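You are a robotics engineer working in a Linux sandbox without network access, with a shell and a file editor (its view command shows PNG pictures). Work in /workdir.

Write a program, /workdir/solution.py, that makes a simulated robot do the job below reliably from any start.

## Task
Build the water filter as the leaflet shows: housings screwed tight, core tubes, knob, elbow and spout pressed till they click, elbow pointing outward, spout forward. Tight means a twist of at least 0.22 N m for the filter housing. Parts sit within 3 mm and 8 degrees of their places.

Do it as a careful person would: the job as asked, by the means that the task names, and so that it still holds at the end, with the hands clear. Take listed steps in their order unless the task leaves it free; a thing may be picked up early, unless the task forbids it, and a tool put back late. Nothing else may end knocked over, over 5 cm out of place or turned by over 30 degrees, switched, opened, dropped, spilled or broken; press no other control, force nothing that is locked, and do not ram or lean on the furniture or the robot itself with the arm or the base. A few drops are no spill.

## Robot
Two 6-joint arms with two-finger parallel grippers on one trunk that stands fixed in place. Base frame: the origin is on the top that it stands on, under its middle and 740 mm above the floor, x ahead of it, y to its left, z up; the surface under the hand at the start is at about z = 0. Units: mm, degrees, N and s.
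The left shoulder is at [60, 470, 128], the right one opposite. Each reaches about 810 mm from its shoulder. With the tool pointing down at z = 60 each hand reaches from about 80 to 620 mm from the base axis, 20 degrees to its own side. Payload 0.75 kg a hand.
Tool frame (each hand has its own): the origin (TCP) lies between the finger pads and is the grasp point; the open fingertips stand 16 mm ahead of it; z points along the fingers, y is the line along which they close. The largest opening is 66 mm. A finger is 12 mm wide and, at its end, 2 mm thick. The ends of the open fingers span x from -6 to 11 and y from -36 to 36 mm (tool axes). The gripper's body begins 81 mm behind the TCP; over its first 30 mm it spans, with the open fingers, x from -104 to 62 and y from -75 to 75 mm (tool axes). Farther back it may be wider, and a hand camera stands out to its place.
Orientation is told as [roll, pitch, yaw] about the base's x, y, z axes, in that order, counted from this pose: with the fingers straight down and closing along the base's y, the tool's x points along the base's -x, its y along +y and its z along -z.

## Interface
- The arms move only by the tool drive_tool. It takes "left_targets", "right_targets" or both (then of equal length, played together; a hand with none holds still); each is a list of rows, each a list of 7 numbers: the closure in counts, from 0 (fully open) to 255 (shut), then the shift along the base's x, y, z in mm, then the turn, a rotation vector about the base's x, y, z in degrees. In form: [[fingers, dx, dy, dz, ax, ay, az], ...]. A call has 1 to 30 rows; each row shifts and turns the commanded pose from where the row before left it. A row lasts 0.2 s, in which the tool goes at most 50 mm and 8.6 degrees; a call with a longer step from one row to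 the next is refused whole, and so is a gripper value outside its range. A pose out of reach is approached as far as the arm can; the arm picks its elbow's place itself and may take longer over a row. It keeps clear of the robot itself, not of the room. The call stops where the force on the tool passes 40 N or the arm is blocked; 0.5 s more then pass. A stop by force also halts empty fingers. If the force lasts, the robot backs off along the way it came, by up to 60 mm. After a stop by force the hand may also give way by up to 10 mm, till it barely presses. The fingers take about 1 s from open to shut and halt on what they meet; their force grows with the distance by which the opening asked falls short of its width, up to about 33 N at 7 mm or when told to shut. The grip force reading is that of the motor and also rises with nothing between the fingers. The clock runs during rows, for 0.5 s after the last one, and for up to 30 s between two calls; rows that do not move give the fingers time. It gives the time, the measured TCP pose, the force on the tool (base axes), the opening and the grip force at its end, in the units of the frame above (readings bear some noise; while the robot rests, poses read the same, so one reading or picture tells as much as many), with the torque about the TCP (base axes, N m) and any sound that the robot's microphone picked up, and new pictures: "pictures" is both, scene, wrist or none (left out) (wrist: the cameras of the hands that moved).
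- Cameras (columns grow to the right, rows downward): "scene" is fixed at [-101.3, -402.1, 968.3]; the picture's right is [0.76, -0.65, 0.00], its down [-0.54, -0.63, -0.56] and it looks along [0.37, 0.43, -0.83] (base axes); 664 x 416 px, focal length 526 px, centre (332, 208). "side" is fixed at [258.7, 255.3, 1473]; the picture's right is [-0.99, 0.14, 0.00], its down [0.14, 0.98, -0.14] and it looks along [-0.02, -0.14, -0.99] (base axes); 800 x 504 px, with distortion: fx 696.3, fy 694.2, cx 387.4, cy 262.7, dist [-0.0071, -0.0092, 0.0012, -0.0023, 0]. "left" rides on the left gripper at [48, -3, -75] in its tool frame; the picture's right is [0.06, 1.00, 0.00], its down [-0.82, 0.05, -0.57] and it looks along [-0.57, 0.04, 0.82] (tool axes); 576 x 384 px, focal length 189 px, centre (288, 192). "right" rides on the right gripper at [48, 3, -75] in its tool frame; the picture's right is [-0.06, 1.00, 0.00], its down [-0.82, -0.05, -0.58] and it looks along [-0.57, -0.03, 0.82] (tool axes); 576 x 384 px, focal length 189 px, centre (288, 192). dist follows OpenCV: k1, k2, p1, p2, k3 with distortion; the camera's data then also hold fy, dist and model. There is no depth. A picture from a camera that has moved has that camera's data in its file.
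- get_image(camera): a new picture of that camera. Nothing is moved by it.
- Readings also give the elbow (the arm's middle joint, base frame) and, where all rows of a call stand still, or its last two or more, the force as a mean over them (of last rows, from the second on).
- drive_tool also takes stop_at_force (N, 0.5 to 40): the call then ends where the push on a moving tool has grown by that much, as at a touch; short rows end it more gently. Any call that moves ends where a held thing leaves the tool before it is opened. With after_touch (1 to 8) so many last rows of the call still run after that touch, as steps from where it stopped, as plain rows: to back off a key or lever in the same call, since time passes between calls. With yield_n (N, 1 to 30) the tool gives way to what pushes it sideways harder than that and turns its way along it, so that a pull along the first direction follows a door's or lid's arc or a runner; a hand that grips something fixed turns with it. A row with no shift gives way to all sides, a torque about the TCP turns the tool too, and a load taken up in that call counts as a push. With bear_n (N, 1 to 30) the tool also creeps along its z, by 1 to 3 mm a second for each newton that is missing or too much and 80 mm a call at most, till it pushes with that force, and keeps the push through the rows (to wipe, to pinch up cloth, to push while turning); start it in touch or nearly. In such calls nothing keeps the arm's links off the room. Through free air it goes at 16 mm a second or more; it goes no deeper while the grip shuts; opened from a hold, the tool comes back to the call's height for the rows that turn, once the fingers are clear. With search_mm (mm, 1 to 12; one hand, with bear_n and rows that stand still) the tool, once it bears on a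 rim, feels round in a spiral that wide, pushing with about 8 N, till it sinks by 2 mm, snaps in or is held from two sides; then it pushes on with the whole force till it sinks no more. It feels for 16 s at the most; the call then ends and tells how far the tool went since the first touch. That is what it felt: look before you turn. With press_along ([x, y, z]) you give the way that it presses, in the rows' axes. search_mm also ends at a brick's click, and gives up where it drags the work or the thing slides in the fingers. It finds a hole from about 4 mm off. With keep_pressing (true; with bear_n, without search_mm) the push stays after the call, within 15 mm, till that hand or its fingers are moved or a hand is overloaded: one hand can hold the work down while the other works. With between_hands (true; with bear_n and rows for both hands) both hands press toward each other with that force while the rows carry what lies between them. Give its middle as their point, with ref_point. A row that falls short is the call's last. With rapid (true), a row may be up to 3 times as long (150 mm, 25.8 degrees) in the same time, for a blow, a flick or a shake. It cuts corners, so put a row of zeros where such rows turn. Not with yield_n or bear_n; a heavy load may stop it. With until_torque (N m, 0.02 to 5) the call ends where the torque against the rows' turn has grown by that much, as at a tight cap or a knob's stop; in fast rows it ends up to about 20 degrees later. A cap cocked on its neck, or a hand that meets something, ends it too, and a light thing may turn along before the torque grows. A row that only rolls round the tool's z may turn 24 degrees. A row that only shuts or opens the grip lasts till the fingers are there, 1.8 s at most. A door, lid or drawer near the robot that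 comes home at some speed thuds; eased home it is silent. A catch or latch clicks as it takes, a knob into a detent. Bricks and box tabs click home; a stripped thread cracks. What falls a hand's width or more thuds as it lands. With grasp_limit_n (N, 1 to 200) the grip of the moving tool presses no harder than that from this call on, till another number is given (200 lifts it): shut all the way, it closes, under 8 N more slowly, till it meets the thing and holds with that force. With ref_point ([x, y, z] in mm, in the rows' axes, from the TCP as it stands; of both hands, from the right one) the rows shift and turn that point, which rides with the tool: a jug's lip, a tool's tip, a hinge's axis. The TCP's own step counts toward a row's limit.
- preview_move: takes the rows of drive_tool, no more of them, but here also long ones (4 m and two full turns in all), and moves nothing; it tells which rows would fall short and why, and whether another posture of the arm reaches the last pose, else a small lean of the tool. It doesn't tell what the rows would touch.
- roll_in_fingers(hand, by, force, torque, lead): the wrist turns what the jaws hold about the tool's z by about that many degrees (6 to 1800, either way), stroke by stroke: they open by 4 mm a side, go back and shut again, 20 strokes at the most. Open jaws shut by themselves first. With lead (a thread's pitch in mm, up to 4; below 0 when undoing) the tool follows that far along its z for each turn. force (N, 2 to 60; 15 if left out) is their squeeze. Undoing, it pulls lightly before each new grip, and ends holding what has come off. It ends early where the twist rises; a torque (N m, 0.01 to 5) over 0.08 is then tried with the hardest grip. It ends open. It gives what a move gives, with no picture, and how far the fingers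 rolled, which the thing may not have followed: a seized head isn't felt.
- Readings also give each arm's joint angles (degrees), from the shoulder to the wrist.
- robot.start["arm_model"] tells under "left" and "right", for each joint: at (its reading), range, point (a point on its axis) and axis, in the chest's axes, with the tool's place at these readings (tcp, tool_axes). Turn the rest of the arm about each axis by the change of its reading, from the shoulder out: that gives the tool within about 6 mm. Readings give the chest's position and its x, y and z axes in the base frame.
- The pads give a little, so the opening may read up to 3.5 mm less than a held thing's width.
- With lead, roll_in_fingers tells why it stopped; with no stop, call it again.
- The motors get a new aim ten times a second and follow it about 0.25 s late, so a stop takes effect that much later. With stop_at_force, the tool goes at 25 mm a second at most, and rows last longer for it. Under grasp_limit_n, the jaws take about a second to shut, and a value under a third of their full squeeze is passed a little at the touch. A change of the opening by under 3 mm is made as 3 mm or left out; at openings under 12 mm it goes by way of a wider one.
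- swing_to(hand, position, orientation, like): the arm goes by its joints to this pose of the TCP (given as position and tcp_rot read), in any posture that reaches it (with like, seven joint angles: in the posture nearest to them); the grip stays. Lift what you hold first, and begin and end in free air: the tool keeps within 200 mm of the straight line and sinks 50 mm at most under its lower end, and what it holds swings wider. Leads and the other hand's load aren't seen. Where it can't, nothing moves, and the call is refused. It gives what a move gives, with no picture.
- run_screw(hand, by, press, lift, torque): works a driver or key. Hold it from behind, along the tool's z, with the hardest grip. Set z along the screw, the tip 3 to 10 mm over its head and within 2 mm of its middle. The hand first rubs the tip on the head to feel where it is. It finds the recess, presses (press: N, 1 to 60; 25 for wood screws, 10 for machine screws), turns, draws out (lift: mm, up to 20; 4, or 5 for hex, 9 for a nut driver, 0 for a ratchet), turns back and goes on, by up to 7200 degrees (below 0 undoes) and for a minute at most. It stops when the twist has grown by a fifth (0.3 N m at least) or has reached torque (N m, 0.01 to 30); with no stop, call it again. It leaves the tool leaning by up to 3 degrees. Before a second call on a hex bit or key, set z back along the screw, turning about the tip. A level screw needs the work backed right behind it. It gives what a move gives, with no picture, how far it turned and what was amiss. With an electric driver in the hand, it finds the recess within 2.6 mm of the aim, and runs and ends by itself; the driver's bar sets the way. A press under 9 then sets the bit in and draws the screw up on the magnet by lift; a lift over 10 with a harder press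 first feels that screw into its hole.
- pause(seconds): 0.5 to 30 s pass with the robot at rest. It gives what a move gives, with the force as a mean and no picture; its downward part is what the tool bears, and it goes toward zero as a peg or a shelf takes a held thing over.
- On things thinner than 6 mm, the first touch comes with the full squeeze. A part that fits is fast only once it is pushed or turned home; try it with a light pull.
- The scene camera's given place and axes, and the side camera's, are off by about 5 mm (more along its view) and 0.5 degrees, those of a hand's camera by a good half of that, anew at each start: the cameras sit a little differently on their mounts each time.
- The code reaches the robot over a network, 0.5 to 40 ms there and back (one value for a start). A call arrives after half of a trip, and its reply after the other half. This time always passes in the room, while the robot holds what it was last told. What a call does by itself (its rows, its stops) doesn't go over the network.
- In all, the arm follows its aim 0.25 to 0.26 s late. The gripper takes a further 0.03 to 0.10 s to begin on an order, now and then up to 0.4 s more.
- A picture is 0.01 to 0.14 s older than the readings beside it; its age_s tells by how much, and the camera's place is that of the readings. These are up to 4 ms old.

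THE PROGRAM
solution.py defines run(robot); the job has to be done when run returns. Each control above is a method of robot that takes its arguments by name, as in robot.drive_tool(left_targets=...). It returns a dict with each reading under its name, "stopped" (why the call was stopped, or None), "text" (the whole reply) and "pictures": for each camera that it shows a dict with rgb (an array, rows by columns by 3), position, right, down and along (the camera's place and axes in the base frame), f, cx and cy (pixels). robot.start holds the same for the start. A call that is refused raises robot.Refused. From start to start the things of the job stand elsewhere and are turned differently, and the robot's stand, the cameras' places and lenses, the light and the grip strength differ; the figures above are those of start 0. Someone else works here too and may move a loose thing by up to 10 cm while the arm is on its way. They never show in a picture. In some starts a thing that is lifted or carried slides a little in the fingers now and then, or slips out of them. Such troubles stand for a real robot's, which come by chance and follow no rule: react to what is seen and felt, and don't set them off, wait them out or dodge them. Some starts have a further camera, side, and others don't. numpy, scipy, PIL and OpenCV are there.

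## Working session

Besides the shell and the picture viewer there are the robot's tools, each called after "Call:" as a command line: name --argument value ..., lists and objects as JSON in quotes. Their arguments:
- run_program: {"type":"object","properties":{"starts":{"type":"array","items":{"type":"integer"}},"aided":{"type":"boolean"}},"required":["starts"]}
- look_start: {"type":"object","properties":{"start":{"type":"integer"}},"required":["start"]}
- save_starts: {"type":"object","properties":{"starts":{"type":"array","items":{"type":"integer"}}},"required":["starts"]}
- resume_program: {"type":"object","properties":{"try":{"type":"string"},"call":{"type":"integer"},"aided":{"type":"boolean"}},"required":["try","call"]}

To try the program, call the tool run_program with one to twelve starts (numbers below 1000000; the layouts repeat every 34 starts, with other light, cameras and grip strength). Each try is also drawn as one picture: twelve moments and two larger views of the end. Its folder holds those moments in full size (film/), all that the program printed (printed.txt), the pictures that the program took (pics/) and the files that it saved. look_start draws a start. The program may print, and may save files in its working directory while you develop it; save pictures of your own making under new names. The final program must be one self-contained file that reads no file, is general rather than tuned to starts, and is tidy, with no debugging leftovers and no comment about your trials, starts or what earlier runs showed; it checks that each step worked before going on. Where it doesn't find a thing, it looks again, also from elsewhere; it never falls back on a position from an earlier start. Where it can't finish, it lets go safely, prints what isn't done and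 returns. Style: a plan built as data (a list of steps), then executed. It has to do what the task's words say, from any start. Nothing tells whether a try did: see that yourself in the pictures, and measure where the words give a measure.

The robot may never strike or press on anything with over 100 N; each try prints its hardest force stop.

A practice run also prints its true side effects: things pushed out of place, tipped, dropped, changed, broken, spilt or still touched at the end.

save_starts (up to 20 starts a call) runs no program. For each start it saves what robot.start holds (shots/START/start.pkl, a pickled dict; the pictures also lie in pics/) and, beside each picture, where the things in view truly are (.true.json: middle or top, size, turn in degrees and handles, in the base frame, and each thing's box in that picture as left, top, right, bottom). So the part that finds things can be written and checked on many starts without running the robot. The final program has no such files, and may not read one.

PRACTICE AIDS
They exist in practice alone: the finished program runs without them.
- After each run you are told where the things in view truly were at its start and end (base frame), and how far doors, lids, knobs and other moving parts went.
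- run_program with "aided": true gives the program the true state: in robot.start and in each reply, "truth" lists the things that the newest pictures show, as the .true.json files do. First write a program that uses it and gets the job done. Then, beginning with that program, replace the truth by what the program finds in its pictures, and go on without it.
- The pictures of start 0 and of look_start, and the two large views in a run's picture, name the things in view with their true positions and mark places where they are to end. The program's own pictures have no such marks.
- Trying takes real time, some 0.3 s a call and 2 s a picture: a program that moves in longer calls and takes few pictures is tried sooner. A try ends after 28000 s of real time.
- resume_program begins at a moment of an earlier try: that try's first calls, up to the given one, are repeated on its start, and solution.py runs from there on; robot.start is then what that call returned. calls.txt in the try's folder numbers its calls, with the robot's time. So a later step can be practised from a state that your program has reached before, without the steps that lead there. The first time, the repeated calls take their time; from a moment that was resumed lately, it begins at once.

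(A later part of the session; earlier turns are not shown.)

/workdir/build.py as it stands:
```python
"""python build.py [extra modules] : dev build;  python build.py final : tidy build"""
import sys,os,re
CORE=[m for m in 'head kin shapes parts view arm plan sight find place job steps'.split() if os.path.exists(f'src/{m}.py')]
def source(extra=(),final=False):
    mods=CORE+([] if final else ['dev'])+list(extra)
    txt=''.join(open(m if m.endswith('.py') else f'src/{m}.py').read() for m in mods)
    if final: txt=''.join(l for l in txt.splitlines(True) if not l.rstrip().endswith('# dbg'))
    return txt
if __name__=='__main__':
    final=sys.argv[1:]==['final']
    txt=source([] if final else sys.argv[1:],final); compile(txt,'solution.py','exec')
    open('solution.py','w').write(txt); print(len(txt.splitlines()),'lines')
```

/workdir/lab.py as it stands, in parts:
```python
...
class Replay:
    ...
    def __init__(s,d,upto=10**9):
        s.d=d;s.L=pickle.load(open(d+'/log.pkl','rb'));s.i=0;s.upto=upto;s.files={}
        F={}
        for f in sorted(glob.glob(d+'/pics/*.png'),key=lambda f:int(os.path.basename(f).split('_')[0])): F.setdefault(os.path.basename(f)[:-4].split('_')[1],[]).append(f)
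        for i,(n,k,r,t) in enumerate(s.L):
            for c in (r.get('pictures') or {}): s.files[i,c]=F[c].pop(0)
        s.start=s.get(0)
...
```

Call:
run_program --starts '[137,138,139,140,141,142,144,145,146,147,148,149]'

```text
start 137: the program ran to its end; ended at 1405 s after 735 calls; force stops 0; side effects: none; picture: runs/036_start137/film.png
truly, at the start (base frame, mm): filter base middle [322.0, 69.0, 29.0], turned -85.0 degrees; seal ring middle [234.0, 398.0, 19.0], turned -82.0 degrees; white cartridge middle [178.0, 39.0, 35.0], turned 36.0 degrees; top disc middle [112.0, 156.0, 8.0], turned -80.0 degrees; seal ring middle [328.0, 411.0, 19.0], turned -82.0 degrees; black cartridge middle [292.0, -140.0, 35.0], turned 172.0 degrees; top disc middle [475.0, 92.0, 8.0], turned -173.0 degrees; seal ring middle [422.0, 423.0, 19.0], turned -82.0 degrees; green cartridge middle [102.0, 23.0, 35.0], turned -105.0 degrees; top disc middle [472.0, -21.0, 8.0], turned -135.0 degrees; inlet strainer middle [217.0, -66.0, 9.0], turned -86.0 degrees; check valve middle [426.0, -84.0, 9.0], turned -67.0 degrees; core tube middle [231.0, 310.0, 62.0], turned -82.0 degrees; filter housing middle [141.0, -204.0, 28.0], turned -177.0 degrees; core tube middle [286.0, 317.0, 62.0], turned -82.0 degrees; filter housing middle [357.0, -229.0, 28.0], turned 88.0 degrees
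truly, at the end (base frame, mm): filter base middle [322.0, 69.0, 29.0], turned -85.0 degrees; seal ring middle [348.0, -15.0, 31.0], turned 4.0 degrees; white cartridge middle [333.0, 155.0, 79.0], turned 56.0 degrees; top disc middle [340.0, 70.0, 122.0], turned -59.0 degrees; seal ring middle [340.0, 70.0, 31.0], turned -145.0 degrees; black cartridge middle [339.0, 70.0, 79.0], turned -168.0 degrees; top disc middle [332.0, 155.0, 122.0], turned 178.0 degrees; seal ring middle [333.0, 154.0, 31.0], turned -146.0 degrees; green cartridge middle [348.0, -15.0, 79.0], turned 154.0 degrees; top disc middle [347.0, -15.0, 122.0], turned -103.0 degrees; inlet strainer middle [328.0, 212.0, 37.0], turned -81.0 degrees; check valve middle [352.0, -72.0, 37.0], turned 19.0 degrees; core tube middle [347.0, -14.0, 82.0], turned -87.0 degrees; filter housing middle [333.0, 155.0, 91.0], turned -79.0 degrees; core tube middle [340.0, 70.0, 82.0], turned -117.0 degrees; filter housing middle [340.0, 70.0, 91.0], turned 93.0 degrees

start 138: the program ran to its end; ended at 1419 s after 735 calls; force stops 0; side effects: none; picture: runs/036_start138/film.png
truly, at the start (base frame, mm): filter base middle [308.0, 10.0, 29.0], turned -90.0 degrees; seal ring middle [278.0, 332.0, 19.0], turned -90.0 degrees; white cartridge middle [108.0, -163.0, 35.0], turned -164.0 degrees; top disc middle [586.0, 259.0, 8.0], turned -104.0 degrees; seal ring middle [373.0, 332.0, 19.0], turned -90.0 degrees; black cartridge middle [438.0, -363.0, 35.0], turned 57.0 degrees; top disc middle [416.0, 71.0, 8.0], turned -17.0 degrees; seal ring middle [468.0, 332.0, 19.0], turned -90.0 degrees; green cartridge middle [486.0, -274.0, 35.0], turned 163.0 degrees; top disc middle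 [185.0, -13.0, 8.0], turned 28.0 degrees; inlet strainer middle [364.0, -385.0, 9.0], turned -155.0 degrees; check valve middle [224.0, -185.0, 9.0], turned 159.0 degrees; core tube middle [263.0, 245.0, 62.0], turned -90.0 degrees; filter housing middle [178.0, -348.0, 28.0], turned 132.0 degrees; core tube middle [318.0, 245.0, 62.0], turned -90.0 degrees; filter housing middle [349.0, -264.0, 28.0], turned 98.0 degrees
truly, at the end (base frame, mm): filter base middle [309.0, 10.0, 29.0], turned -90.0 degrees; seal ring middle [328.0, 10.0, 31.0], turned -105.0 degrees; white cartridge middle [328.0, 94.0, 79.0], turned -134.0 degrees; top disc middle [327.0, -74.0, 122.0], turned -56.0 degrees; seal ring middle [327.0, -76.0, 31.0], turned -122.0 degrees; black cartridge middle [327.0, 10.0, 79.0], turned 102.0 degrees; top disc middle [326.0, 10.0, 122.0], turned 72.0 degrees; seal ring middle [327.0, 94.0, 31.0], turned -134.0 degrees; green cartridge middle [327.0, -75.0, 79.0], turned -166.0 degrees; top disc middle [327.0, 95.0, 122.0], turned 43.0 degrees; inlet strainer middle [328.0, 153.0, 37.0], turned -152.0 degrees; check valve middle [327.0, -133.0, 37.0], turned 154.0 degrees; core tube middle [327.0, 10.0, 82.0], turned -94.0 degrees; filter housing middle [327.0, 95.0, 91.0], turned -144.0 degrees; core tube middle [327.0, -75.0, 82.0], turned -91.0 degrees; filter housing middle [327.0, 10.0, 91.0], turned 23.0 degrees

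start 139: the program ran to its end; ended at 1403 s after 725 calls; force stops 0; side effects: none; picture: runs/036_start139/film.png
truly, at the start (base frame, mm): filter base middle [299.0, 13.0, 29.0], turned -90.0 degrees; seal ring middle [278.0, 332.0, 19.0], turned -90.0 degrees; white cartridge middle [182.0, -358.0, 35.0], turned 137.0 degrees; top disc middle [122.0, 348.0, 8.0], turned -21.0 degrees; seal ring middle [373.0, 332.0, 19.0], turned -90.0 degrees; black cartridge middle [184.0, -90.0, 35.0], turned 109.0 degrees; top disc middle [433.0, 105.0, 8.0], turned -44.0 degrees; seal ring middle [468.0, 332.0, 19.0], turned -90.0 degrees; green cartridge middle [127.0, 0.0, 35.0], turned 146.0 degrees; top disc middle [435.0, -129.0, 8.0], turned 180.0 degrees; inlet strainer middle [543.0, -245.0, 9.0], turned 57.0 degrees; check valve middle [503.0, 150.0, 9.0], turned -79.0 degrees; core tube middle [263.0, 245.0, 62.0], turned -90.0 degrees; filter housing middle [175.0, -281.0, 28.0], turned 178.0 degrees; core tube middle [318.0, 245.0, 62.0], turned -90.0 degrees; filter housing middle [299.0, -275.0, 28.0], turned -87.0 degrees
truly, at the end (base frame, mm): filter base middle [299.0, 13.0, 29.0], turned -90.0 degrees; seal ring middle [317.0, -72.0, 31.0], turned -113.0 degrees; white cartridge middle [317.0, 99.0, 79.0], turned -27.0 degrees; top disc middle [317.0, -72.0, 122.0], turned 175.0 degrees; seal ring middle [318.0, 98.0, 31.0], turned -150.0 degrees; black cartridge middle [317.0, 13.0, 79.0], turned 125.0 degrees; top disc middle [317.0, 98.0, 122.0], turned -59.0 degrees; seal ring middle [318.0, 14.0, 31.0], turned -135.0 degrees; green cartridge middle [317.0, -72.0, 79.0], turned 131.0 degrees; top disc middle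 [317.0, 12.0, 122.0], turned -168.0 degrees; inlet strainer middle [318.0, 156.0, 37.0], turned 50.0 degrees; check valve middle [317.0, -131.0, 37.0], turned -93.0 degrees; core tube middle [317.0, 13.0, 82.0], turned -106.0 degrees; filter housing middle [317.0, 98.0, 91.0], turned -98.0 degrees; core tube middle [317.0, -72.0, 82.0], turned -91.0 degrees; filter housing middle [317.0, 13.0, 91.0], turned 5.0 degrees

start 140: the program ran to its end; ended at 1359 s after 712 calls; force stops 0; side effects: none; picture: runs/036_start140/film.png
truly, at the start (base frame, mm): filter base middle [253.0, 17.0, 29.0], turned -98.0 degrees; seal ring middle [228.0, 332.0, 19.0], turned -90.0 degrees; white cartridge middle [384.0, -119.0, 35.0], turned 75.0 degrees; top disc middle [508.0, 287.0, 8.0], turned 82.0 degrees; seal ring middle [323.0, 332.0, 19.0], turned -90.0 degrees; black cartridge middle [410.0, -206.0, 35.0], turned 30.0 degrees; top disc middle [407.0, 61.0, 8.0], turned 162.0 degrees; seal ring middle [418.0, 332.0, 19.0], turned -90.0 degrees; green cartridge middle [49.0, -147.0, 35.0], turned 77.0 degrees; top disc middle [306.0, -200.0, 8.0], turned 156.0 degrees; inlet strainer middle [87.0, -26.0, 9.0], turned -73.0 degrees; check valve middle [142.0, -206.0, 9.0], turned 116.0 degrees; core tube middle [213.0, 245.0, 62.0], turned -90.0 degrees; filter housing middle [123.0, -286.0, 28.0], turned 103.0 degrees; core tube middle [268.0, 245.0, 62.0], turned -90.0 degrees; filter housing middle [509.0, -298.0, 28.0], turned 88.0 degrees
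truly, at the end (base frame, mm): filter base middle [254.0, 16.0, 29.0], turned -98.0 degrees; seal ring middle [260.0, -70.0, 31.0], turned -80.0 degrees; white cartridge middle [283.0, 98.0, 79.0], turned 68.0 degrees; top disc middle [272.0, 13.0, 122.0], turned -171.0 degrees; seal ring middle [272.0, 14.0, 31.0], turned -159.0 degrees; black cartridge middle [271.0, 14.0, 79.0], turned 52.0 degrees; top disc middle [284.0, 97.0, 122.0], turned 138.0 degrees; seal ring middle [283.0, 98.0, 31.0], turned -167.0 degrees; green cartridge middle [260.0, -70.0, 79.0], turned 55.0 degrees; top disc middle [261.0, -71.0, 122.0], turned 179.0 degrees; inlet strainer middle [291.0, 155.0, 37.0], turned 86.0 degrees; check valve middle [252.0, -128.0, 37.0], turned 104.0 degrees; core tube middle [260.0, -71.0, 82.0], turned -102.0 degrees; filter housing middle [272.0, 13.0, 91.0], turned 153.0 degrees; core tube middle [272.0, 13.0, 82.0], turned -119.0 degrees; filter housing middle [260.0, -71.0, 91.0], turned 40.0 degrees

start 141: the program ran to its end; ended at 1599 s after 866 calls; force stops 1, the hardest at 40 N; side effects: none; picture: runs/036_start141/film.png
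truly, at the start (base frame, mm): filter base middle [328.0, -18.0, 29.0], turned -90.0 degrees; seal ring middle [227.0, 356.0, 19.0], turned -77.0 degrees; white cartridge middle [494.0, -37.0, 35.0], turned -77.0 degrees; top disc middle [206.0, 125.0, 8.0], turned 10.0 degrees; seal ring middle [320.0, 377.0, 19.0], turned -77.0 degrees; black cartridge middle [480.0, -152.0, 35.0], turned -48.0 degrees; top disc middle [483.0, 169.0, 8.0], turned -5.0 degrees; seal ring middle [412.0, 398.0, 19.0], turned -77.0 degrees; green cartridge middle [227.0, -274.0, 35.0], turned -85.0 degrees; top disc middle [477.0, 31.0, 8.0], turned -28.0 degrees; inlet strainer middle [371.0, -248.0, 9.0], turned 114.0 degrees; check valve middle [308.0, 175.0, 9.0], turned -44.0 degrees; core tube middle [232.0, 267.0, 62.0], turned -77.0 degrees; filter housing middle [470.0, -275.0, 28.0], turned 117.0 degrees; core tube middle [285.0, 280.0, 62.0], turned -77.0 degrees; filter housing middle [170.0, -17.0, 28.0], turned -8.0 degrees
truly, at the end (base frame, mm): filter base middle [328.0, -17.0, 29.0], turned -90.0 degrees; seal ring middle [346.0, -101.0, 31.0], turned 161.0 degrees; white cartridge middle [346.0, 69.0, 79.0], turned -62.0 degrees; top disc middle [345.0, -17.0, 122.0], turned 17.0 degrees; seal ring middle [345.0, 67.0, 31.0], turned -151.0 degrees; black cartridge middle [346.0, -17.0, 79.0], turned -30.0 degrees; top disc middle [345.0, 69.0, 122.0], turned -34.0 degrees; seal ring middle [346.0, -16.0, 30.0], turned -62.0 degrees; green cartridge middle [345.0, -102.0, 79.0], turned -85.0 degrees; top disc middle [346.0, -101.0, 122.0], turned -45.0 degrees; inlet strainer middle [345.0, 127.0, 37.0], turned 159.0 degrees; check valve middle [347.0,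 -160.0, 37.0], turned 168.0 degrees; filter housing middle [346.0, -17.0, 91.0], turned 21.0 degrees; filter housing middle [345.0, 68.0, 91.0], turned -93.0 degrees; filter housing middle [346.0, -102.0, 91.0], turned 24.0 degrees; inlet elbow middle [345.0, 134.0, 62.0], turned -91.0 degrees

start 142: the program ran to its end; ended at 1458 s after 770 calls; force stops 0; side effects: none; picture: runs/036_start142/film.png
truly, at the start (base frame, mm): filter base middle [236.0, -53.0, 29.0], turned 2.0 degrees; seal ring middle [243.0, 334.0, 19.0], turned -98.0 degrees; white cartridge middle [301.0, -173.0, 35.0], turned 84.0 degrees; top disc middle [270.0, 116.0, 8.0], turned 55.0 degrees; seal ring middle [338.0, 321.0, 19.0], turned -98.0 degrees; black cartridge middle [462.0, -108.0, 35.0], turned -110.0 degrees; top disc middle [419.0, 137.0, 8.0], turned -82.0 degrees; seal ring middle [432.0, 308.0, 19.0], turned -98.0 degrees; green cartridge middle [379.0, -267.0, 35.0], turned -138.0 degrees; top disc middle [379.0, 64.0, 8.0], turned -23.0 degrees; inlet strainer middle [213.0, 111.0, 9.0], turned 54.0 degrees; check valve middle [449.0, -333.0, 9.0], turned -163.0 degrees; core tube middle [217.0, 250.0, 62.0], turned -98.0 degrees; filter housing middle [177.0, -258.0, 28.0], turned -158.0 degrees; core tube middle [271.0, 242.0, 62.0], turned -98.0 degrees; filter housing middle [333.0, -352.0, 28.0], turned 176.0 degrees
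truly, at the end (base frame, mm): filter base middle [236.0, -54.0, 29.0], turned 2.0 degrees; seal ring middle [150.0, -40.0, 31.0], turned -174.0 degrees; white cartridge middle [151.0, -39.0, 79.0], turned 117.0 degrees; top disc middle [150.0, -39.0, 122.0], turned 178.0 degrees; seal ring middle [235.0, -36.0, 31.0], turned -124.0 degrees; black cartridge middle [235.0, -36.0, 79.0], turned -98.0 degrees; top disc middle [235.0, -36.0, 122.0], turned -111.0 degrees; seal ring middle [320.0, -33.0, 31.0], turned 104.0 degrees; green cartridge middle [320.0, -34.0, 79.0], turned -105.0 degrees; top disc middle [320.0, -34.0, 122.0], turned -36.0 degrees; inlet strainer middle [92.0, -42.0, 37.0], turned 121.0 degrees; check valve middle [378.0, -31.0, 37.0], turned -30.0 degrees; core tube middle [235.0, -36.0, 82.0], turned -119.0 degrees; filter housing middle [150.0, -39.0, 91.0], turned 58.0 degrees; core tube middle [320.0, -33.0, 82.0], turned -105.0 degrees; filter housing middle [235.0, -36.0, 91.0], turned 104.0 degrees

start 144: the program ran to its end; ended at 1466 s after 805 calls; force stops 1, the hardest at 47 N; side effects: none; picture: runs/036_start144/film.png
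truly, at the start (base frame, mm): filter base middle [308.0, 110.0, 29.0], turned -90.0 degrees; seal ring middle [271.0, 434.0, 19.0], turned -88.0 degrees; white cartridge middle [188.0, 215.0, 35.0], turned 142.0 degrees; top disc middle [433.0, 261.0, 8.0], turned -64.0 degrees; seal ring middle [366.0, 438.0, 19.0], turned -88.0 degrees; black cartridge middle [250.0, -108.0, 35.0], turned 9.0 degrees; top disc middle [467.0, 176.0, 8.0], turned -62.0 degrees; seal ring middle [461.0, 442.0, 19.0], turned -88.0 degrees; green cartridge middle [187.0, 88.0, 35.0], turned -74.0 degrees; top disc middle [448.0, 37.0, 8.0], turned -41.0 degrees; inlet strainer middle [425.0, -237.0, 9.0], turned -52.0 degrees; check valve middle [447.0, 112.0, 9.0], turned -13.0 degrees; core tube middle [260.0, 347.0, 62.0], turned -88.0 degrees; filter housing middle [117.0, -70.0, 28.0], turned -116.0 degrees; core tube middle [315.0, 349.0, 62.0], turned -88.0 degrees; filter housing middle [237.0, -261.0, 28.0], turned 13.0 degrees
truly, at the end (base frame, mm): filter base middle [307.0, 111.0, 29.0], turned -90.0 degrees; seal ring middle [324.0, 27.0, 31.0], turned -30.0 degrees; white cartridge middle [326.0, 195.0, 79.0], turned 157.0 degrees; top disc middle [325.0, 196.0, 122.0], turned -80.0 degrees; seal ring middle [326.0, 197.0, 31.0], turned -136.0 degrees; black cartridge middle [325.0, 110.0, 79.0], turned 23.0 degrees; top disc middle [325.0, 111.0, 122.0], turned -90.0 degrees; seal ring middle [326.0, 111.0, 31.0], turned -135.0 degrees; green cartridge middle [324.0, 26.0, 79.0], turned -54.0 degrees; top disc middle [324.0, 26.0, 122.0], turned -55.0 degrees; inlet strainer middle [326.0, 253.0, 37.0], turned -12.0 degrees; check valve middle [324.0, -32.0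, 37.0], turned 126.0 degrees; core tube middle [325.0, 111.0, 82.0], turned -120.0 degrees; filter housing middle [324.0, 26.0, 91.0], turned 140.0 degrees; core tube middle [325.0, 196.0, 82.0], turned -106.0 degrees; filter housing middle [325.0, 111.0, 91.0], turned -55.0 degrees

start 145: the program ran to its end; ended at 1394 s after 703 calls; force stops 0; side effects: none; picture: runs/036_start145/film.png
truly, at the start (base frame, mm): filter base middle [250.0, 48.0, 29.0], turned -92.0 degrees; seal ring middle [228.0, 382.0, 19.0], turned -90.0 degrees; white cartridge middle [374.0, -119.0, 35.0], turned -31.0 degrees; top disc middle [407.0, 208.0, 8.0], turned 13.0 degrees; seal ring middle [323.0, 382.0, 19.0], turned -90.0 degrees; black cartridge middle [75.0, -72.0, 35.0], turned 133.0 degrees; top disc middle [367.0, 97.0, 8.0], turned -100.0 degrees; seal ring middle [418.0, 382.0, 19.0], turned -90.0 degrees; green cartridge middle [337.0, -199.0, 35.0], turned -87.0 degrees; top disc middle [387.0, 3.0, 8.0], turned -167.0 degrees; inlet strainer middle [124.0, 4.0, 9.0], turned -19.0 degrees; check valve middle [422.0, 60.0, 9.0], turned 0.0 degrees; core tube middle [213.0, 295.0, 62.0], turned -90.0 degrees; filter housing middle [107.0, -314.0, 28.0], turned -167.0 degrees; core tube middle [268.0, 295.0, 62.0], turned -90.0 degrees; filter housing middle [251.0, -291.0, 28.0], turned -115.0 degrees
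truly, at the end (base frame, mm): filter base middle [250.0, 50.0, 29.0], turned -92.0 degrees; seal ring middle [266.0, -37.0, 31.0], turned -63.0 degrees; white cartridge middle [271.0, 134.0, 79.0], turned -31.0 degrees; top disc middle [268.0, 49.0, 122.0], turned -19.0 degrees; seal ring middle [268.0, 49.0, 31.0], turned -152.0 degrees; black cartridge middle [268.0, 49.0, 79.0], turned 161.0 degrees; top disc middle [271.0, 134.0, 122.0], turned -117.0 degrees; seal ring middle [272.0, 133.0, 31.0], turned -135.0 degrees; green cartridge middle [266.0, -36.0, 79.0], turned -76.0 degrees; top disc middle [266.0, -36.0, 122.0], turned -166.0 degrees; inlet strainer middle [272.0, 192.0, 37.0], turned 3.0 degrees; check valve middle [264.0, -94.0, 37.0], turned -120.0 degrees; core tube middle [266.0, -36.0, 82.0], turned -107.0 degrees; filter housing middle [266.0, -36.0, 91.0], turned 48.0 degrees; core tube middle [268.0, 49.0, 82.0], turned -106.0 degrees; filter housing middle [271.0, 134.0, 91.0], turned -129.0 degrees

start 146: the program ran to its end; ended at 1351 s after 731 calls; force stops 0; side effects: none; picture: runs/036_start146/film.png
truly, at the start (base frame, mm): filter base middle [239.0, 105.0, 29.0], turned -80.0 degrees; seal ring middle [278.0, 432.0, 19.0], turned -90.0 degrees; white cartridge middle [328.0, -126.0, 35.0], turned 14.0 degrees; top disc middle [510.0, 524.0, 8.0], turned -51.0 degrees; seal ring middle [373.0, 432.0, 19.0], turned -90.0 degrees; black cartridge middle [418.0, 155.0, 35.0], turned 179.0 degrees; top disc middle [476.0, -32.0, 8.0], turned -50.0 degrees; seal ring middle [468.0, 432.0, 19.0], turned -90.0 degrees; green cartridge middle [463.0, 82.0, 35.0], turned 124.0 degrees; top disc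 middle [384.0, -9.0, 8.0], turned -86.0 degrees; inlet strainer middle [457.0, 233.0, 9.0], turned 54.0 degrees; check valve middle [503.0, 233.0, 9.0], turned -119.0 degrees; core tube middle [263.0, 345.0, 62.0], turned -90.0 degrees; filter housing middle [120.0, -181.0, 28.0], turned -152.0 degrees; core tube middle [318.0, 345.0, 62.0], turned -90.0 degrees; filter housing middle [370.0, -229.0, 28.0], turned -138.0 degrees
truly, at the end (base frame, mm): filter base middle [240.0, 105.0, 29.0], turned -80.0 degrees; seal ring middle [243.0, 193.0, 31.0], turned -140.0 degrees; white cartridge middle [242.0, 191.0, 79.0], turned 23.0 degrees; top disc middle [243.0, 192.0, 122.0], turned -115.0 degrees; seal ring middle [272.0, 25.0, 31.0], turned -155.0 degrees; black cartridge middle [257.0, 109.0, 79.0], turned 158.0 degrees; top disc middle [271.0, 24.0, 122.0], turned -25.0 degrees; seal ring middle [257.0, 109.0, 31.0], turned -154.0 degrees; green cartridge middle [272.0, 24.0, 79.0], turned 103.0 degrees; top disc middle [257.0, 108.0, 122.0], turned -90.0 degrees; inlet strainer middle [234.0, 249.0, 37.0], turned 9.0 degrees; check valve middle [281.0, -33.0, 37.0], turned -20.0 degrees; core tube middle [243.0, 192.0, 82.0], turned -108.0 degrees; filter housing middle [243.0, 192.0, 91.0], turned -161.0 degrees; core tube middle [257.0, 108.0, 82.0], turned -126.0 degrees; filter housing middle [272.0, 24.0, 91.0], turned -5.0 degrees

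start 147: the program ran to its end; ended at 1432 s after 764 calls; force stops 0; side effects: none; picture: runs/036_start147/film.png
truly, at the start (base frame, mm): filter base middle [308.0, 60.0, 29.0], turned -90.0 degrees; seal ring middle [270.0, 395.0, 19.0], turned -90.0 degrees; white cartridge middle [264.0, -215.0, 35.0], turned 3.0 degrees; top disc middle [419.0, 76.0, 8.0], turned -129.0 degrees; seal ring middle [365.0, 395.0, 19.0], turned -90.0 degrees; black cartridge middle [197.0, -45.0, 35.0], turned -121.0 degrees; top disc middle [432.0, -64.0, 8.0], turned 126.0 degrees; seal ring middle [460.0, 396.0, 19.0], turned -90.0 degrees; green cartridge middle [497.0, -304.0, 35.0], turned 128.0 degrees; top disc middle [550.0, -226.0, 8.0], turned 112.0 degrees; inlet strainer middle [388.0, -135.0, 9.0], turned -3.0 degrees; check valve middle [189.0, 63.0, 9.0], turned -40.0 degrees; core tube middle [255.0, 308.0, 62.0], turned -90.0 degrees; filter housing middle [124.0, -58.0, 28.0], turned 118.0 degrees; core tube middle [310.0, 308.0, 62.0], turned -90.0 degrees; filter housing middle [364.0, -251.0, 28.0], turned 95.0 degrees
truly, at the end (base frame, mm): filter base middle [307.0, 60.0, 29.0], turned -90.0 degrees; seal ring middle [325.0, 61.0, 31.0], turned -151.0 degrees; white cartridge middle [325.0, 145.0, 79.0], turned 64.0 degrees; top disc middle [325.0, 146.0, 122.0], turned -128.0 degrees; seal ring middle [325.0, 145.0, 31.0], turned -135.0 degrees; black cartridge middle [325.0, 61.0, 79.0], turned -105.0 degrees; top disc middle [326.0, -25.0, 122.0], turned 21.0 degrees; seal ring middle [325.0, -24.0, 31.0], turned -66.0 degrees; green cartridge middle [326.0, -25.0, 79.0], turned 174.0 degrees; top disc middle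 [325.0, 61.0, 122.0], turned 142.0 degrees; inlet strainer middle [324.0, 204.0, 37.0], turned 26.0 degrees; check valve middle [326.0, -83.0, 37.0], turned -43.0 degrees; core tube middle [326.0, -24.0, 82.0], turned -105.0 degrees; filter housing middle [326.0, -24.0, 91.0], turned 61.0 degrees; core tube middle [325.0, 61.0, 82.0], turned -119.0 degrees; filter housing middle [325.0, 61.0, 91.0], turned -80.0 degrees

start 148: the program ran to its end; ended at 1371 s after 712 calls; force stops 0; side effects: none; picture: runs/036_start148/film.png
truly, at the start (base frame, mm): filter base middle [267.0, 76.0, 29.0], turned -92.0 degrees; seal ring middle [228.0, 382.0, 19.0], turned -90.0 degrees; white cartridge middle [342.0, -280.0, 35.0], turned -40.0 degrees; top disc middle [438.0, 180.0, 8.0], turned -83.0 degrees; seal ring middle [323.0, 382.0, 19.0], turned -90.0 degrees; black cartridge middle [315.0, -167.0, 35.0], turned -52.0 degrees; top disc middle [132.0, 183.0, 8.0], turned 31.0 degrees; seal ring middle [418.0, 382.0, 19.0], turned -90.0 degrees; green cartridge middle [100.0, -2.0, 35.0], turned -179.0 degrees; top disc middle [385.0, -93.0, 8.0], turned 39.0 degrees; inlet strainer middle [430.0, -151.0, 9.0], turned -137.0 degrees; check valve middle [279.0, -269.0, 9.0], turned 8.0 degrees; core tube middle [213.0, 295.0, 62.0], turned -90.0 degrees; filter housing middle [130.0, -153.0, 28.0], turned 162.0 degrees; core tube middle [268.0, 295.0, 62.0], turned -90.0 degrees; filter housing middle [168.0, -263.0, 28.0], turned -48.0 degrees
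truly, at the end (base frame, mm): filter base middle [268.0, 75.0, 29.0], turned -92.0 degrees; seal ring middle [283.0, -10.0, 31.0], turned -76.0 degrees; white cartridge middle [289.0, 161.0, 79.0], turned 168.0 degrees; top disc middle [286.0, 75.0, 122.0], turned -101.0 degrees; seal ring middle [289.0, 160.0, 31.0], turned -138.0 degrees; black cartridge middle [286.0, 76.0, 79.0], turned -25.0 degrees; top disc middle [289.0, 160.0, 122.0], turned 43.0 degrees; seal ring middle [286.0, 75.0, 31.0], turned -153.0 degrees; green cartridge middle [283.0, -9.0, 79.0], turned 164.0 degrees; top disc middle [282.0, -10.0, 122.0], turned -174.0 degrees; inlet strainer middle [291.0, 217.0, 37.0], turned -85.0 degrees; check valve middle [281.0, -68.0, 37.0], turned 42.0 degrees; core tube middle [283.0, -10.0, 82.0], turned -108.0 degrees; filter housing middle [289.0, 160.0, 91.0], turned -97.0 degrees; core tube middle [286.0, 75.0, 82.0], turned -107.0 degrees; filter housing middle [283.0, -10.0, 91.0], turned 50.0 degrees

start 149: the program ran to its end; ended at 1369 s after 715 calls; force stops 0; side effects: none; picture: runs/036_start149/film.png
truly, at the start (base frame, mm): filter base middle [225.0, -12.0, 29.0], turned -79.0 degrees; seal ring middle [171.0, 312.0, 19.0], turned -90.0 degrees; white cartridge middle [147.0, -295.0, 35.0], turned -52.0 degrees; top disc middle [525.0, 437.0, 8.0], turned 163.0 degrees; seal ring middle [266.0, 312.0, 19.0], turned -90.0 degrees; black cartridge middle [479.0, -373.0, 35.0], turned 9.0 degrees; top disc middle [433.0, 82.0, 8.0], turned -90.0 degrees; seal ring middle [361.0, 312.0, 19.0], turned -90.0 degrees; green cartridge middle [307.0, -259.0, 35.0], turned 24.0 degrees; top disc middle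 [400.0, -133.0, 8.0], turned -12.0 degrees; inlet strainer middle [460.0, -317.0, 9.0], turned 110.0 degrees; check valve middle [502.0, 137.0, 9.0], turned -145.0 degrees; core tube middle [156.0, 225.0, 62.0], turned -90.0 degrees; filter housing middle [252.0, -342.0, 28.0], turned -153.0 degrees; core tube middle [211.0, 225.0, 62.0], turned -90.0 degrees; filter housing middle [388.0, -223.0, 58.0], turned -110.0 degrees
truly, at the end (base frame, mm): filter base middle [225.0, -12.0, 29.0], turned -79.0 degrees; seal ring middle [259.0, -92.0, 31.0], turned -169.0 degrees; white cartridge middle [226.0, 75.0, 79.0], turned 35.0 degrees; top disc middle [225.0, 75.0, 122.0], turned 101.0 degrees; black cartridge middle [243.0, -9.0, 79.0], turned 66.0 degrees; top disc middle [242.0, -9.0, 122.0], turned 162.0 degrees; green cartridge middle [259.0, -91.0, 79.0], turned 37.0 degrees; top disc middle [259.0, -92.0, 122.0], turned 0.0 degrees; inlet strainer middle [214.0, 132.0, 37.0], turned 174.0 degrees; check valve middle [270.0, -149.0, 37.0], turned 178.0 degrees; core tube middle [259.0, -92.0, 82.0], turned -80.0 degrees; filter housing middle [242.0, -9.0, 91.0], turned 62.0 degrees; filter housing middle [226.0, 75.0, 91.0], turned -74.0 degrees; filter housing middle [259.0, -92.0, 91.0], turned 27.0 degrees; inlet elbow middle [212.0, 139.0, 62.0], turned -78.0 degrees; spout middle [254.0, -152.0, 109.0], turned -79.0 degrees
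```

```bash
cd /workdir && wc -c runs/036_*/printed.txt | tail -13; ls runs/036_start141 runs/036_start141/film; grep -v "drive_tool$\|swing_to$\|get_image$\|preview_move$" runs/036_start141/calls.txt runs/036_start144/calls.txt | head; grep -n "swing_to" runs/036_start141/calls.txt | head -60 | tr '\n' ';'; echo; grep -n "swing_to" runs/036_start144/calls.txt | tr '\n' ';'; ls runs/036_start141/pics | head -8; ls runs/036_start141/pics | wc -l; cat runs/036_start141/pics/0*_left.json | head -c 1500
```

```text
0 runs/036_start137/printed.txt
0 runs/036_start138/printed.txt
0 runs/036_start139/printed.txt
0 runs/036_start140/printed.txt
0 runs/036_start141/printed.txt
0 runs/036_start142/printed.txt
0 runs/036_start144/printed.txt
0 runs/036_start145/printed.txt
0 runs/036_start146/printed.txt
0 runs/036_start147/printed.txt
0 runs/036_start148/printed.txt
0 runs/036_start149/printed.txt
0 total
runs/036_start141:
calls.txt
film
film.png
pics
printed.txt
solution.py

runs/036_start141/film:
00_0s.png
01_54s.png
02_106s.png
03_173s.png
04_274s.png
05_382s.png
06_582s.png
07_763s.png
08_946s.png
09_1171s.png
10_1378s.png
11_1599s.png
1:1 1.8 s swing_to;2:2 3.8 s swing_to;32:32 100.5 s swing_to;45:45 123.2 s swing_to;61:61 148.6 s swing_to;92:92 204.5 s swing_to;116:116 241.1 s swing_to;149:149 288.2 s swing_to;163:163 303.2 s swing_to;167:167 311.6 s swing_to;183:183 336.4 s swing_to;185:185 338.1 s swing_to;212:212 385.7 s swing_to;269:269 451.0 s swing_to;293:293 491.6 s swing_to;328:328 537.0 s swing_to;347:347 566.4 s swing_to;367:367 598.4 s swing_to;385:385 623.9 s swing_to;412:412 659.2 s swing_to;499:499 838.9 s swing_to;563:563 963.5 s swing_to;598:598 1035.0 s swing_to;600:600 1036.6 s swing_to;688:688 1205.8 s swing_to;723:723 1267.1 s swing_to;750:750 1324.9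 s swing_to;766:766 1355.0 s swing_to;817:817 1493.4 s swing_to;
1:1 1.5 s swing_to;2:2 2.6 s swing_to;32:32 95.2 s swing_to;48:48 120.1 s swing_to;65:65 145.1 s swing_to;143:143 250.4 s swing_to;158:158 272.1 s swing_to;177:177 300.2 s swing_to;194:194 326.7 s swing_to;213:213 354.8 s swing_to;236:236 386.5 s swing_to;256:256 418.4 s swing_to;278:278 449.5 s swing_to;296:296 475.0 s swing_to;328:328 512.2 s swing_to;346:346 536.1 s swing_to;436:436 721.9 s swing_to;530:530 922.8 s swing_to;626:626 1119.3 s swing_to;656:656 1177.3 s swing_to;673:673 1211.4 s swing_to;690:690 1242.1 s swing_to;707:707 1275.3 s swing_to;717:717 1295.2 s swing_to;784:784 1432.0 s swing_to;000_left.json
000_left.png
000_right.json
000_right.png
000_scene.json
000_scene.png
000_side.json
000_side.png
418
{"position": [305.6, 221.5, 322.0], "right": [-0.0598, 0.9982, 0.0082], "down": [0.8223, 0.0447, 0.5674], "along": [0.566, 0.0407, -0.8234], "f": 188.6, "cx": 288.0, "cy": 192.0, "age_s": 0.047}{"position": [297.1, 531.1, 304.6], "right": [-1.0, -0.0017, 0.0028], "down": [0.0002, 0.8177, 0.5756], "along": [-0.0032, 0.5756, -0.8177], "f": 188.6, "cx": 288.0, "cy": 192.0, "age_s": 0.034}{"position": [290.8, 467.2, 324.1], "right": [0.9949, 0.0996, 0.0147], "down": [0.0819, -0.8853, 0.4576], "along": [0.0586, -0.4541, -0.889], "f": 188.6, "cx": 288.0, "cy": 192.0, "age_s": 0.054}{"position": [391.9, 354.6, 305.7], "right": [0.9758, 0.2185, -0.0021], "down": [0.1799, -0.7973, 0.5761], "along": [0.1242, -0.5626, -0.8173], "f": 188.6, "cx": 288.0, "cy": 192.0, "age_s": 0.033}{"position": [116.4, 257.5, 313.4], "right": [0.9442, 0.3292, 0.0084], "down": [0.2884, -0.8391, 0.4612], "along": [0.1589, -0.433, -0.8873], "f": 188.6, "cx": 288.0, "cy": 192.0, "age_s": 0.039}{"position": [355.9, 142.5, 306.0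], "right": [0.1658, 0.9862, -0.0001], "down": [0.8066, -0.1356, 0.5753], "along": [0.5673, -0.0955, -0.8179], "f": 188.6, "cx": 288.0, "cy": 192.0, "age_s": 0.044}{"position": [275.9, 73.9, 286.2], "right": [0.846, 0.5332, -0.001], "down": [0.4371, -0.6924, 0.574], "along": [0.3053, -0.486, -0.8188], "f": 188.6, "cx": 288.0, "cy": 192.0, "age_s": 0.026}{"position": [175.4, 16.2, 236.9], "right": [0.1802, 0.9836, -0.0125], "down": [0.639, -0.1074, 0.7616], "along": [0.7478, -0.1452, -0.6
```

View /workdir/runs/036_start141/film.png

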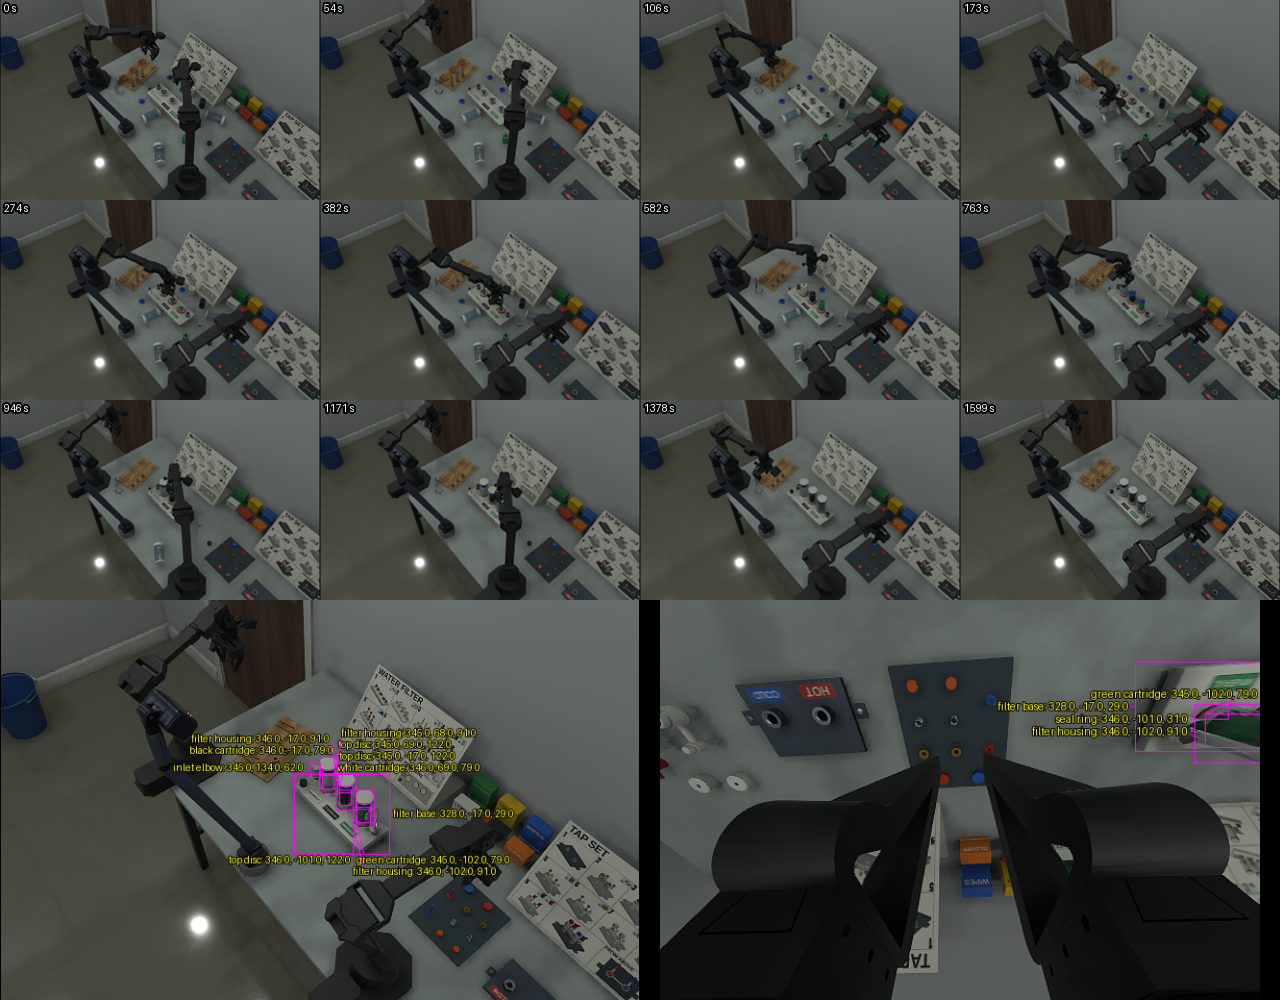

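```bash
cd /workdir && cat > t97.py <<'EOF'
import cv2,glob,sys,os,json,numpy as np
tiles=[]
for d in sorted(glob.glob(f'runs/{sys.argv[1]}_start*')):
    P=sorted([f for f in glob.glob(d+'/pics/*.png') if 'left' in f or 'right' in f],key=lambda f:int(os.path.basename(f).split('_')[0]))
    im=cv2.imread(P[-1])[0:300,118:458].astype(float); im=np.clip(im*(215/np.percentile(im,97)),0,255).astype('uint8')
    cv2.putText(im,d[5:],(4,14),0,.5,(0,0,255),1); tiles.append(im)
while len(tiles)%4: tiles.append(tiles[0]*0)
cv2.imwrite('v/a.png',np.vstack([np.hstack(tiles[i:i+4]) for i in range(0,len(tiles),4)]))
tiles=[]
for d in sorted(glob.glob(f'runs/{sys.argv[1]}_start*')):
    im=cv2.imread(sorted(glob.glob(d+'/film/*.png'))[-1]); print(im.shape,end=' ')
    h,w=im.shape[:2]; c=im[int(h*.3):int(h*.72),int(w*.38):int(w*.70)].astype(float)
    c=cv2.resize(np.clip(c*(235/np.percentile(c,99)),0,255).astype('uint8'),(400,330),interpolation=cv2.INTER_CUBIC)
    cv2.putText(c,d[5:],(4,14),0,.5,(0,0,255),1); tiles.append(c)
while len(tiles)%4: tiles.append(tiles[0]*0)
cv2.imwrite('v/b.png',np.vstack([np.hstack(tiles[i:i+4]) for i in range(0,len(tiles),4)]))
EOF
python t97.py 036
```

```text
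(400, 640, 3) (400, 640, 3) (400, 640, 3) (400, 640, 3) (400, 640, 3) (400, 640, 3) (400, 640, 3) (400, 640, 3) (400, 640, 3) (400, 640, 3) (400, 640, 3) (400, 640, 3) 
```

View /workdir/v/a.png

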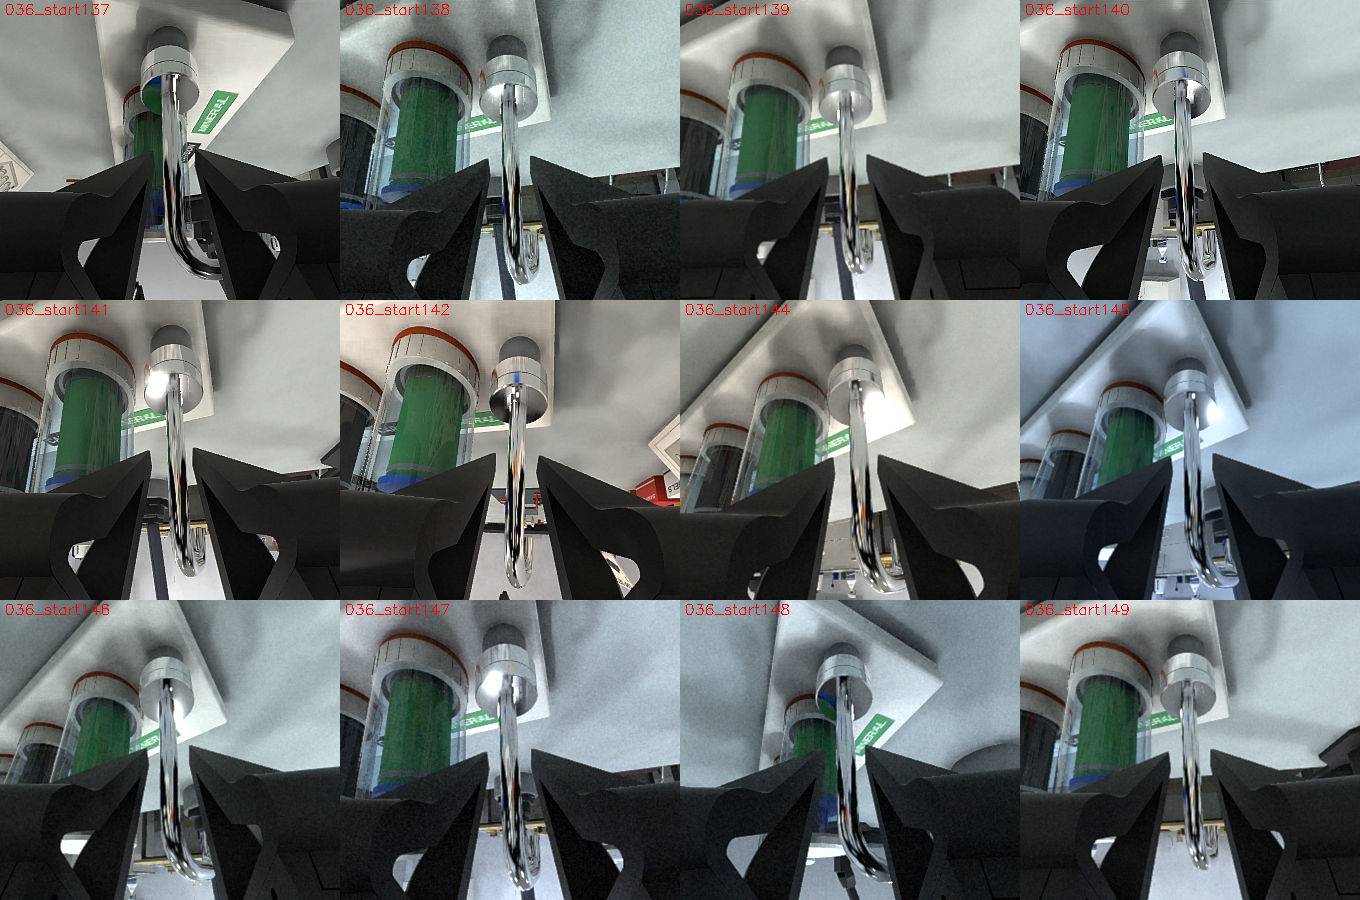

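View /workdir/v/b.png

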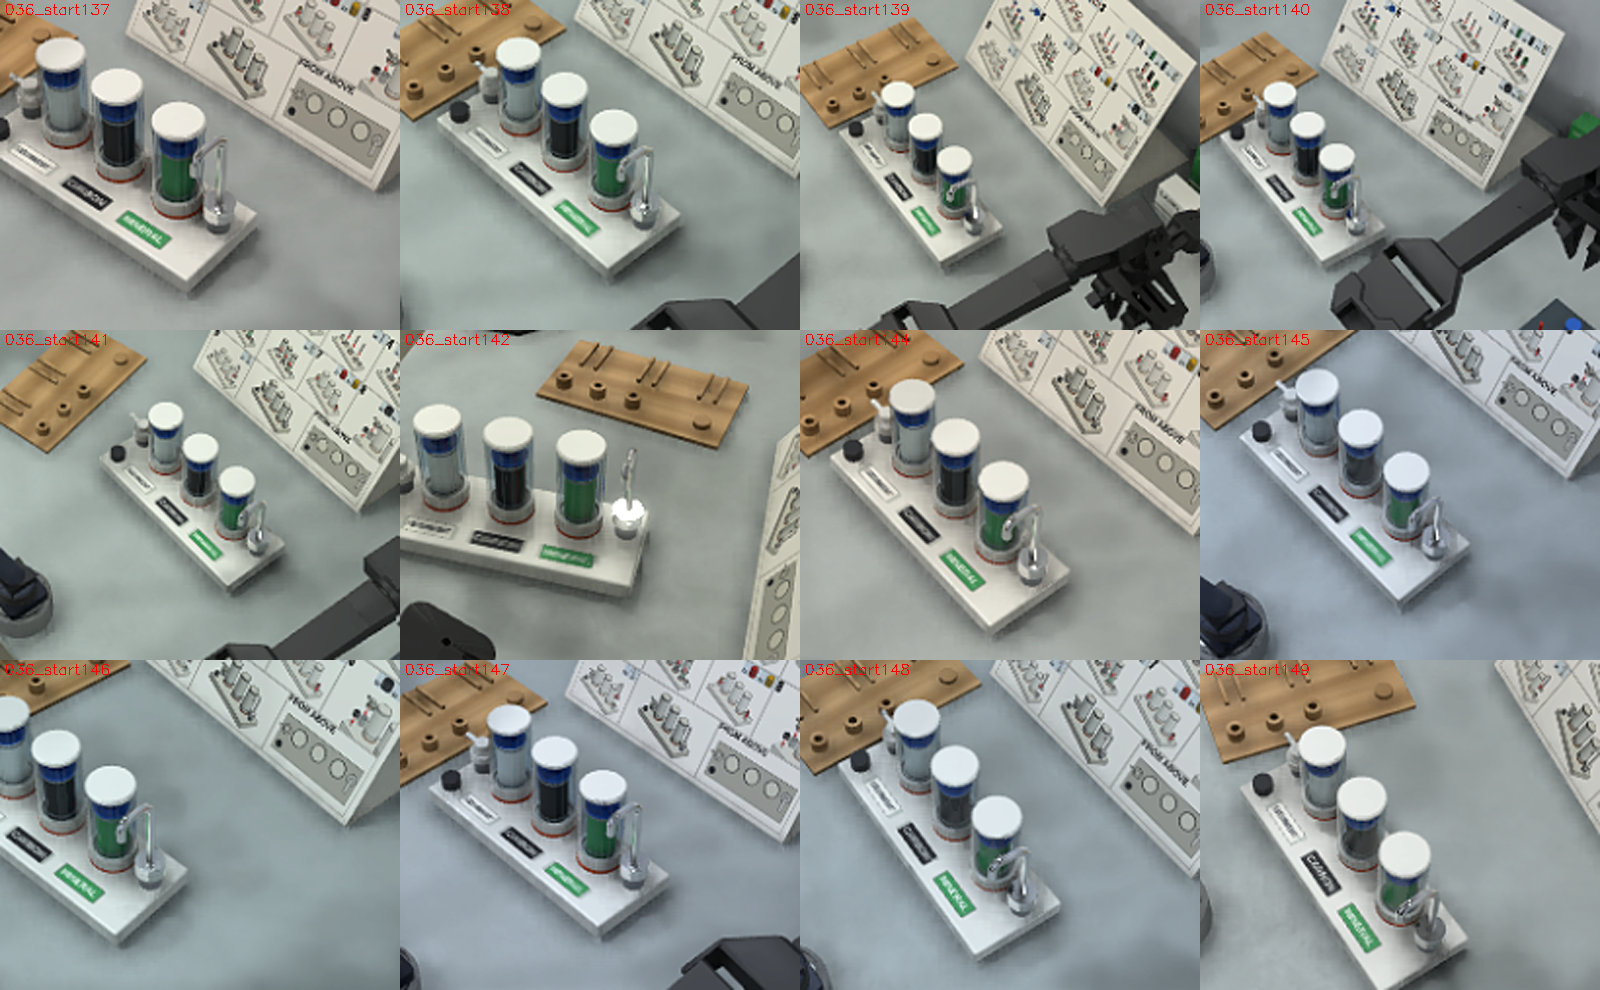

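```bash
cd /workdir && python build.py
```

```text
2652 lines
```

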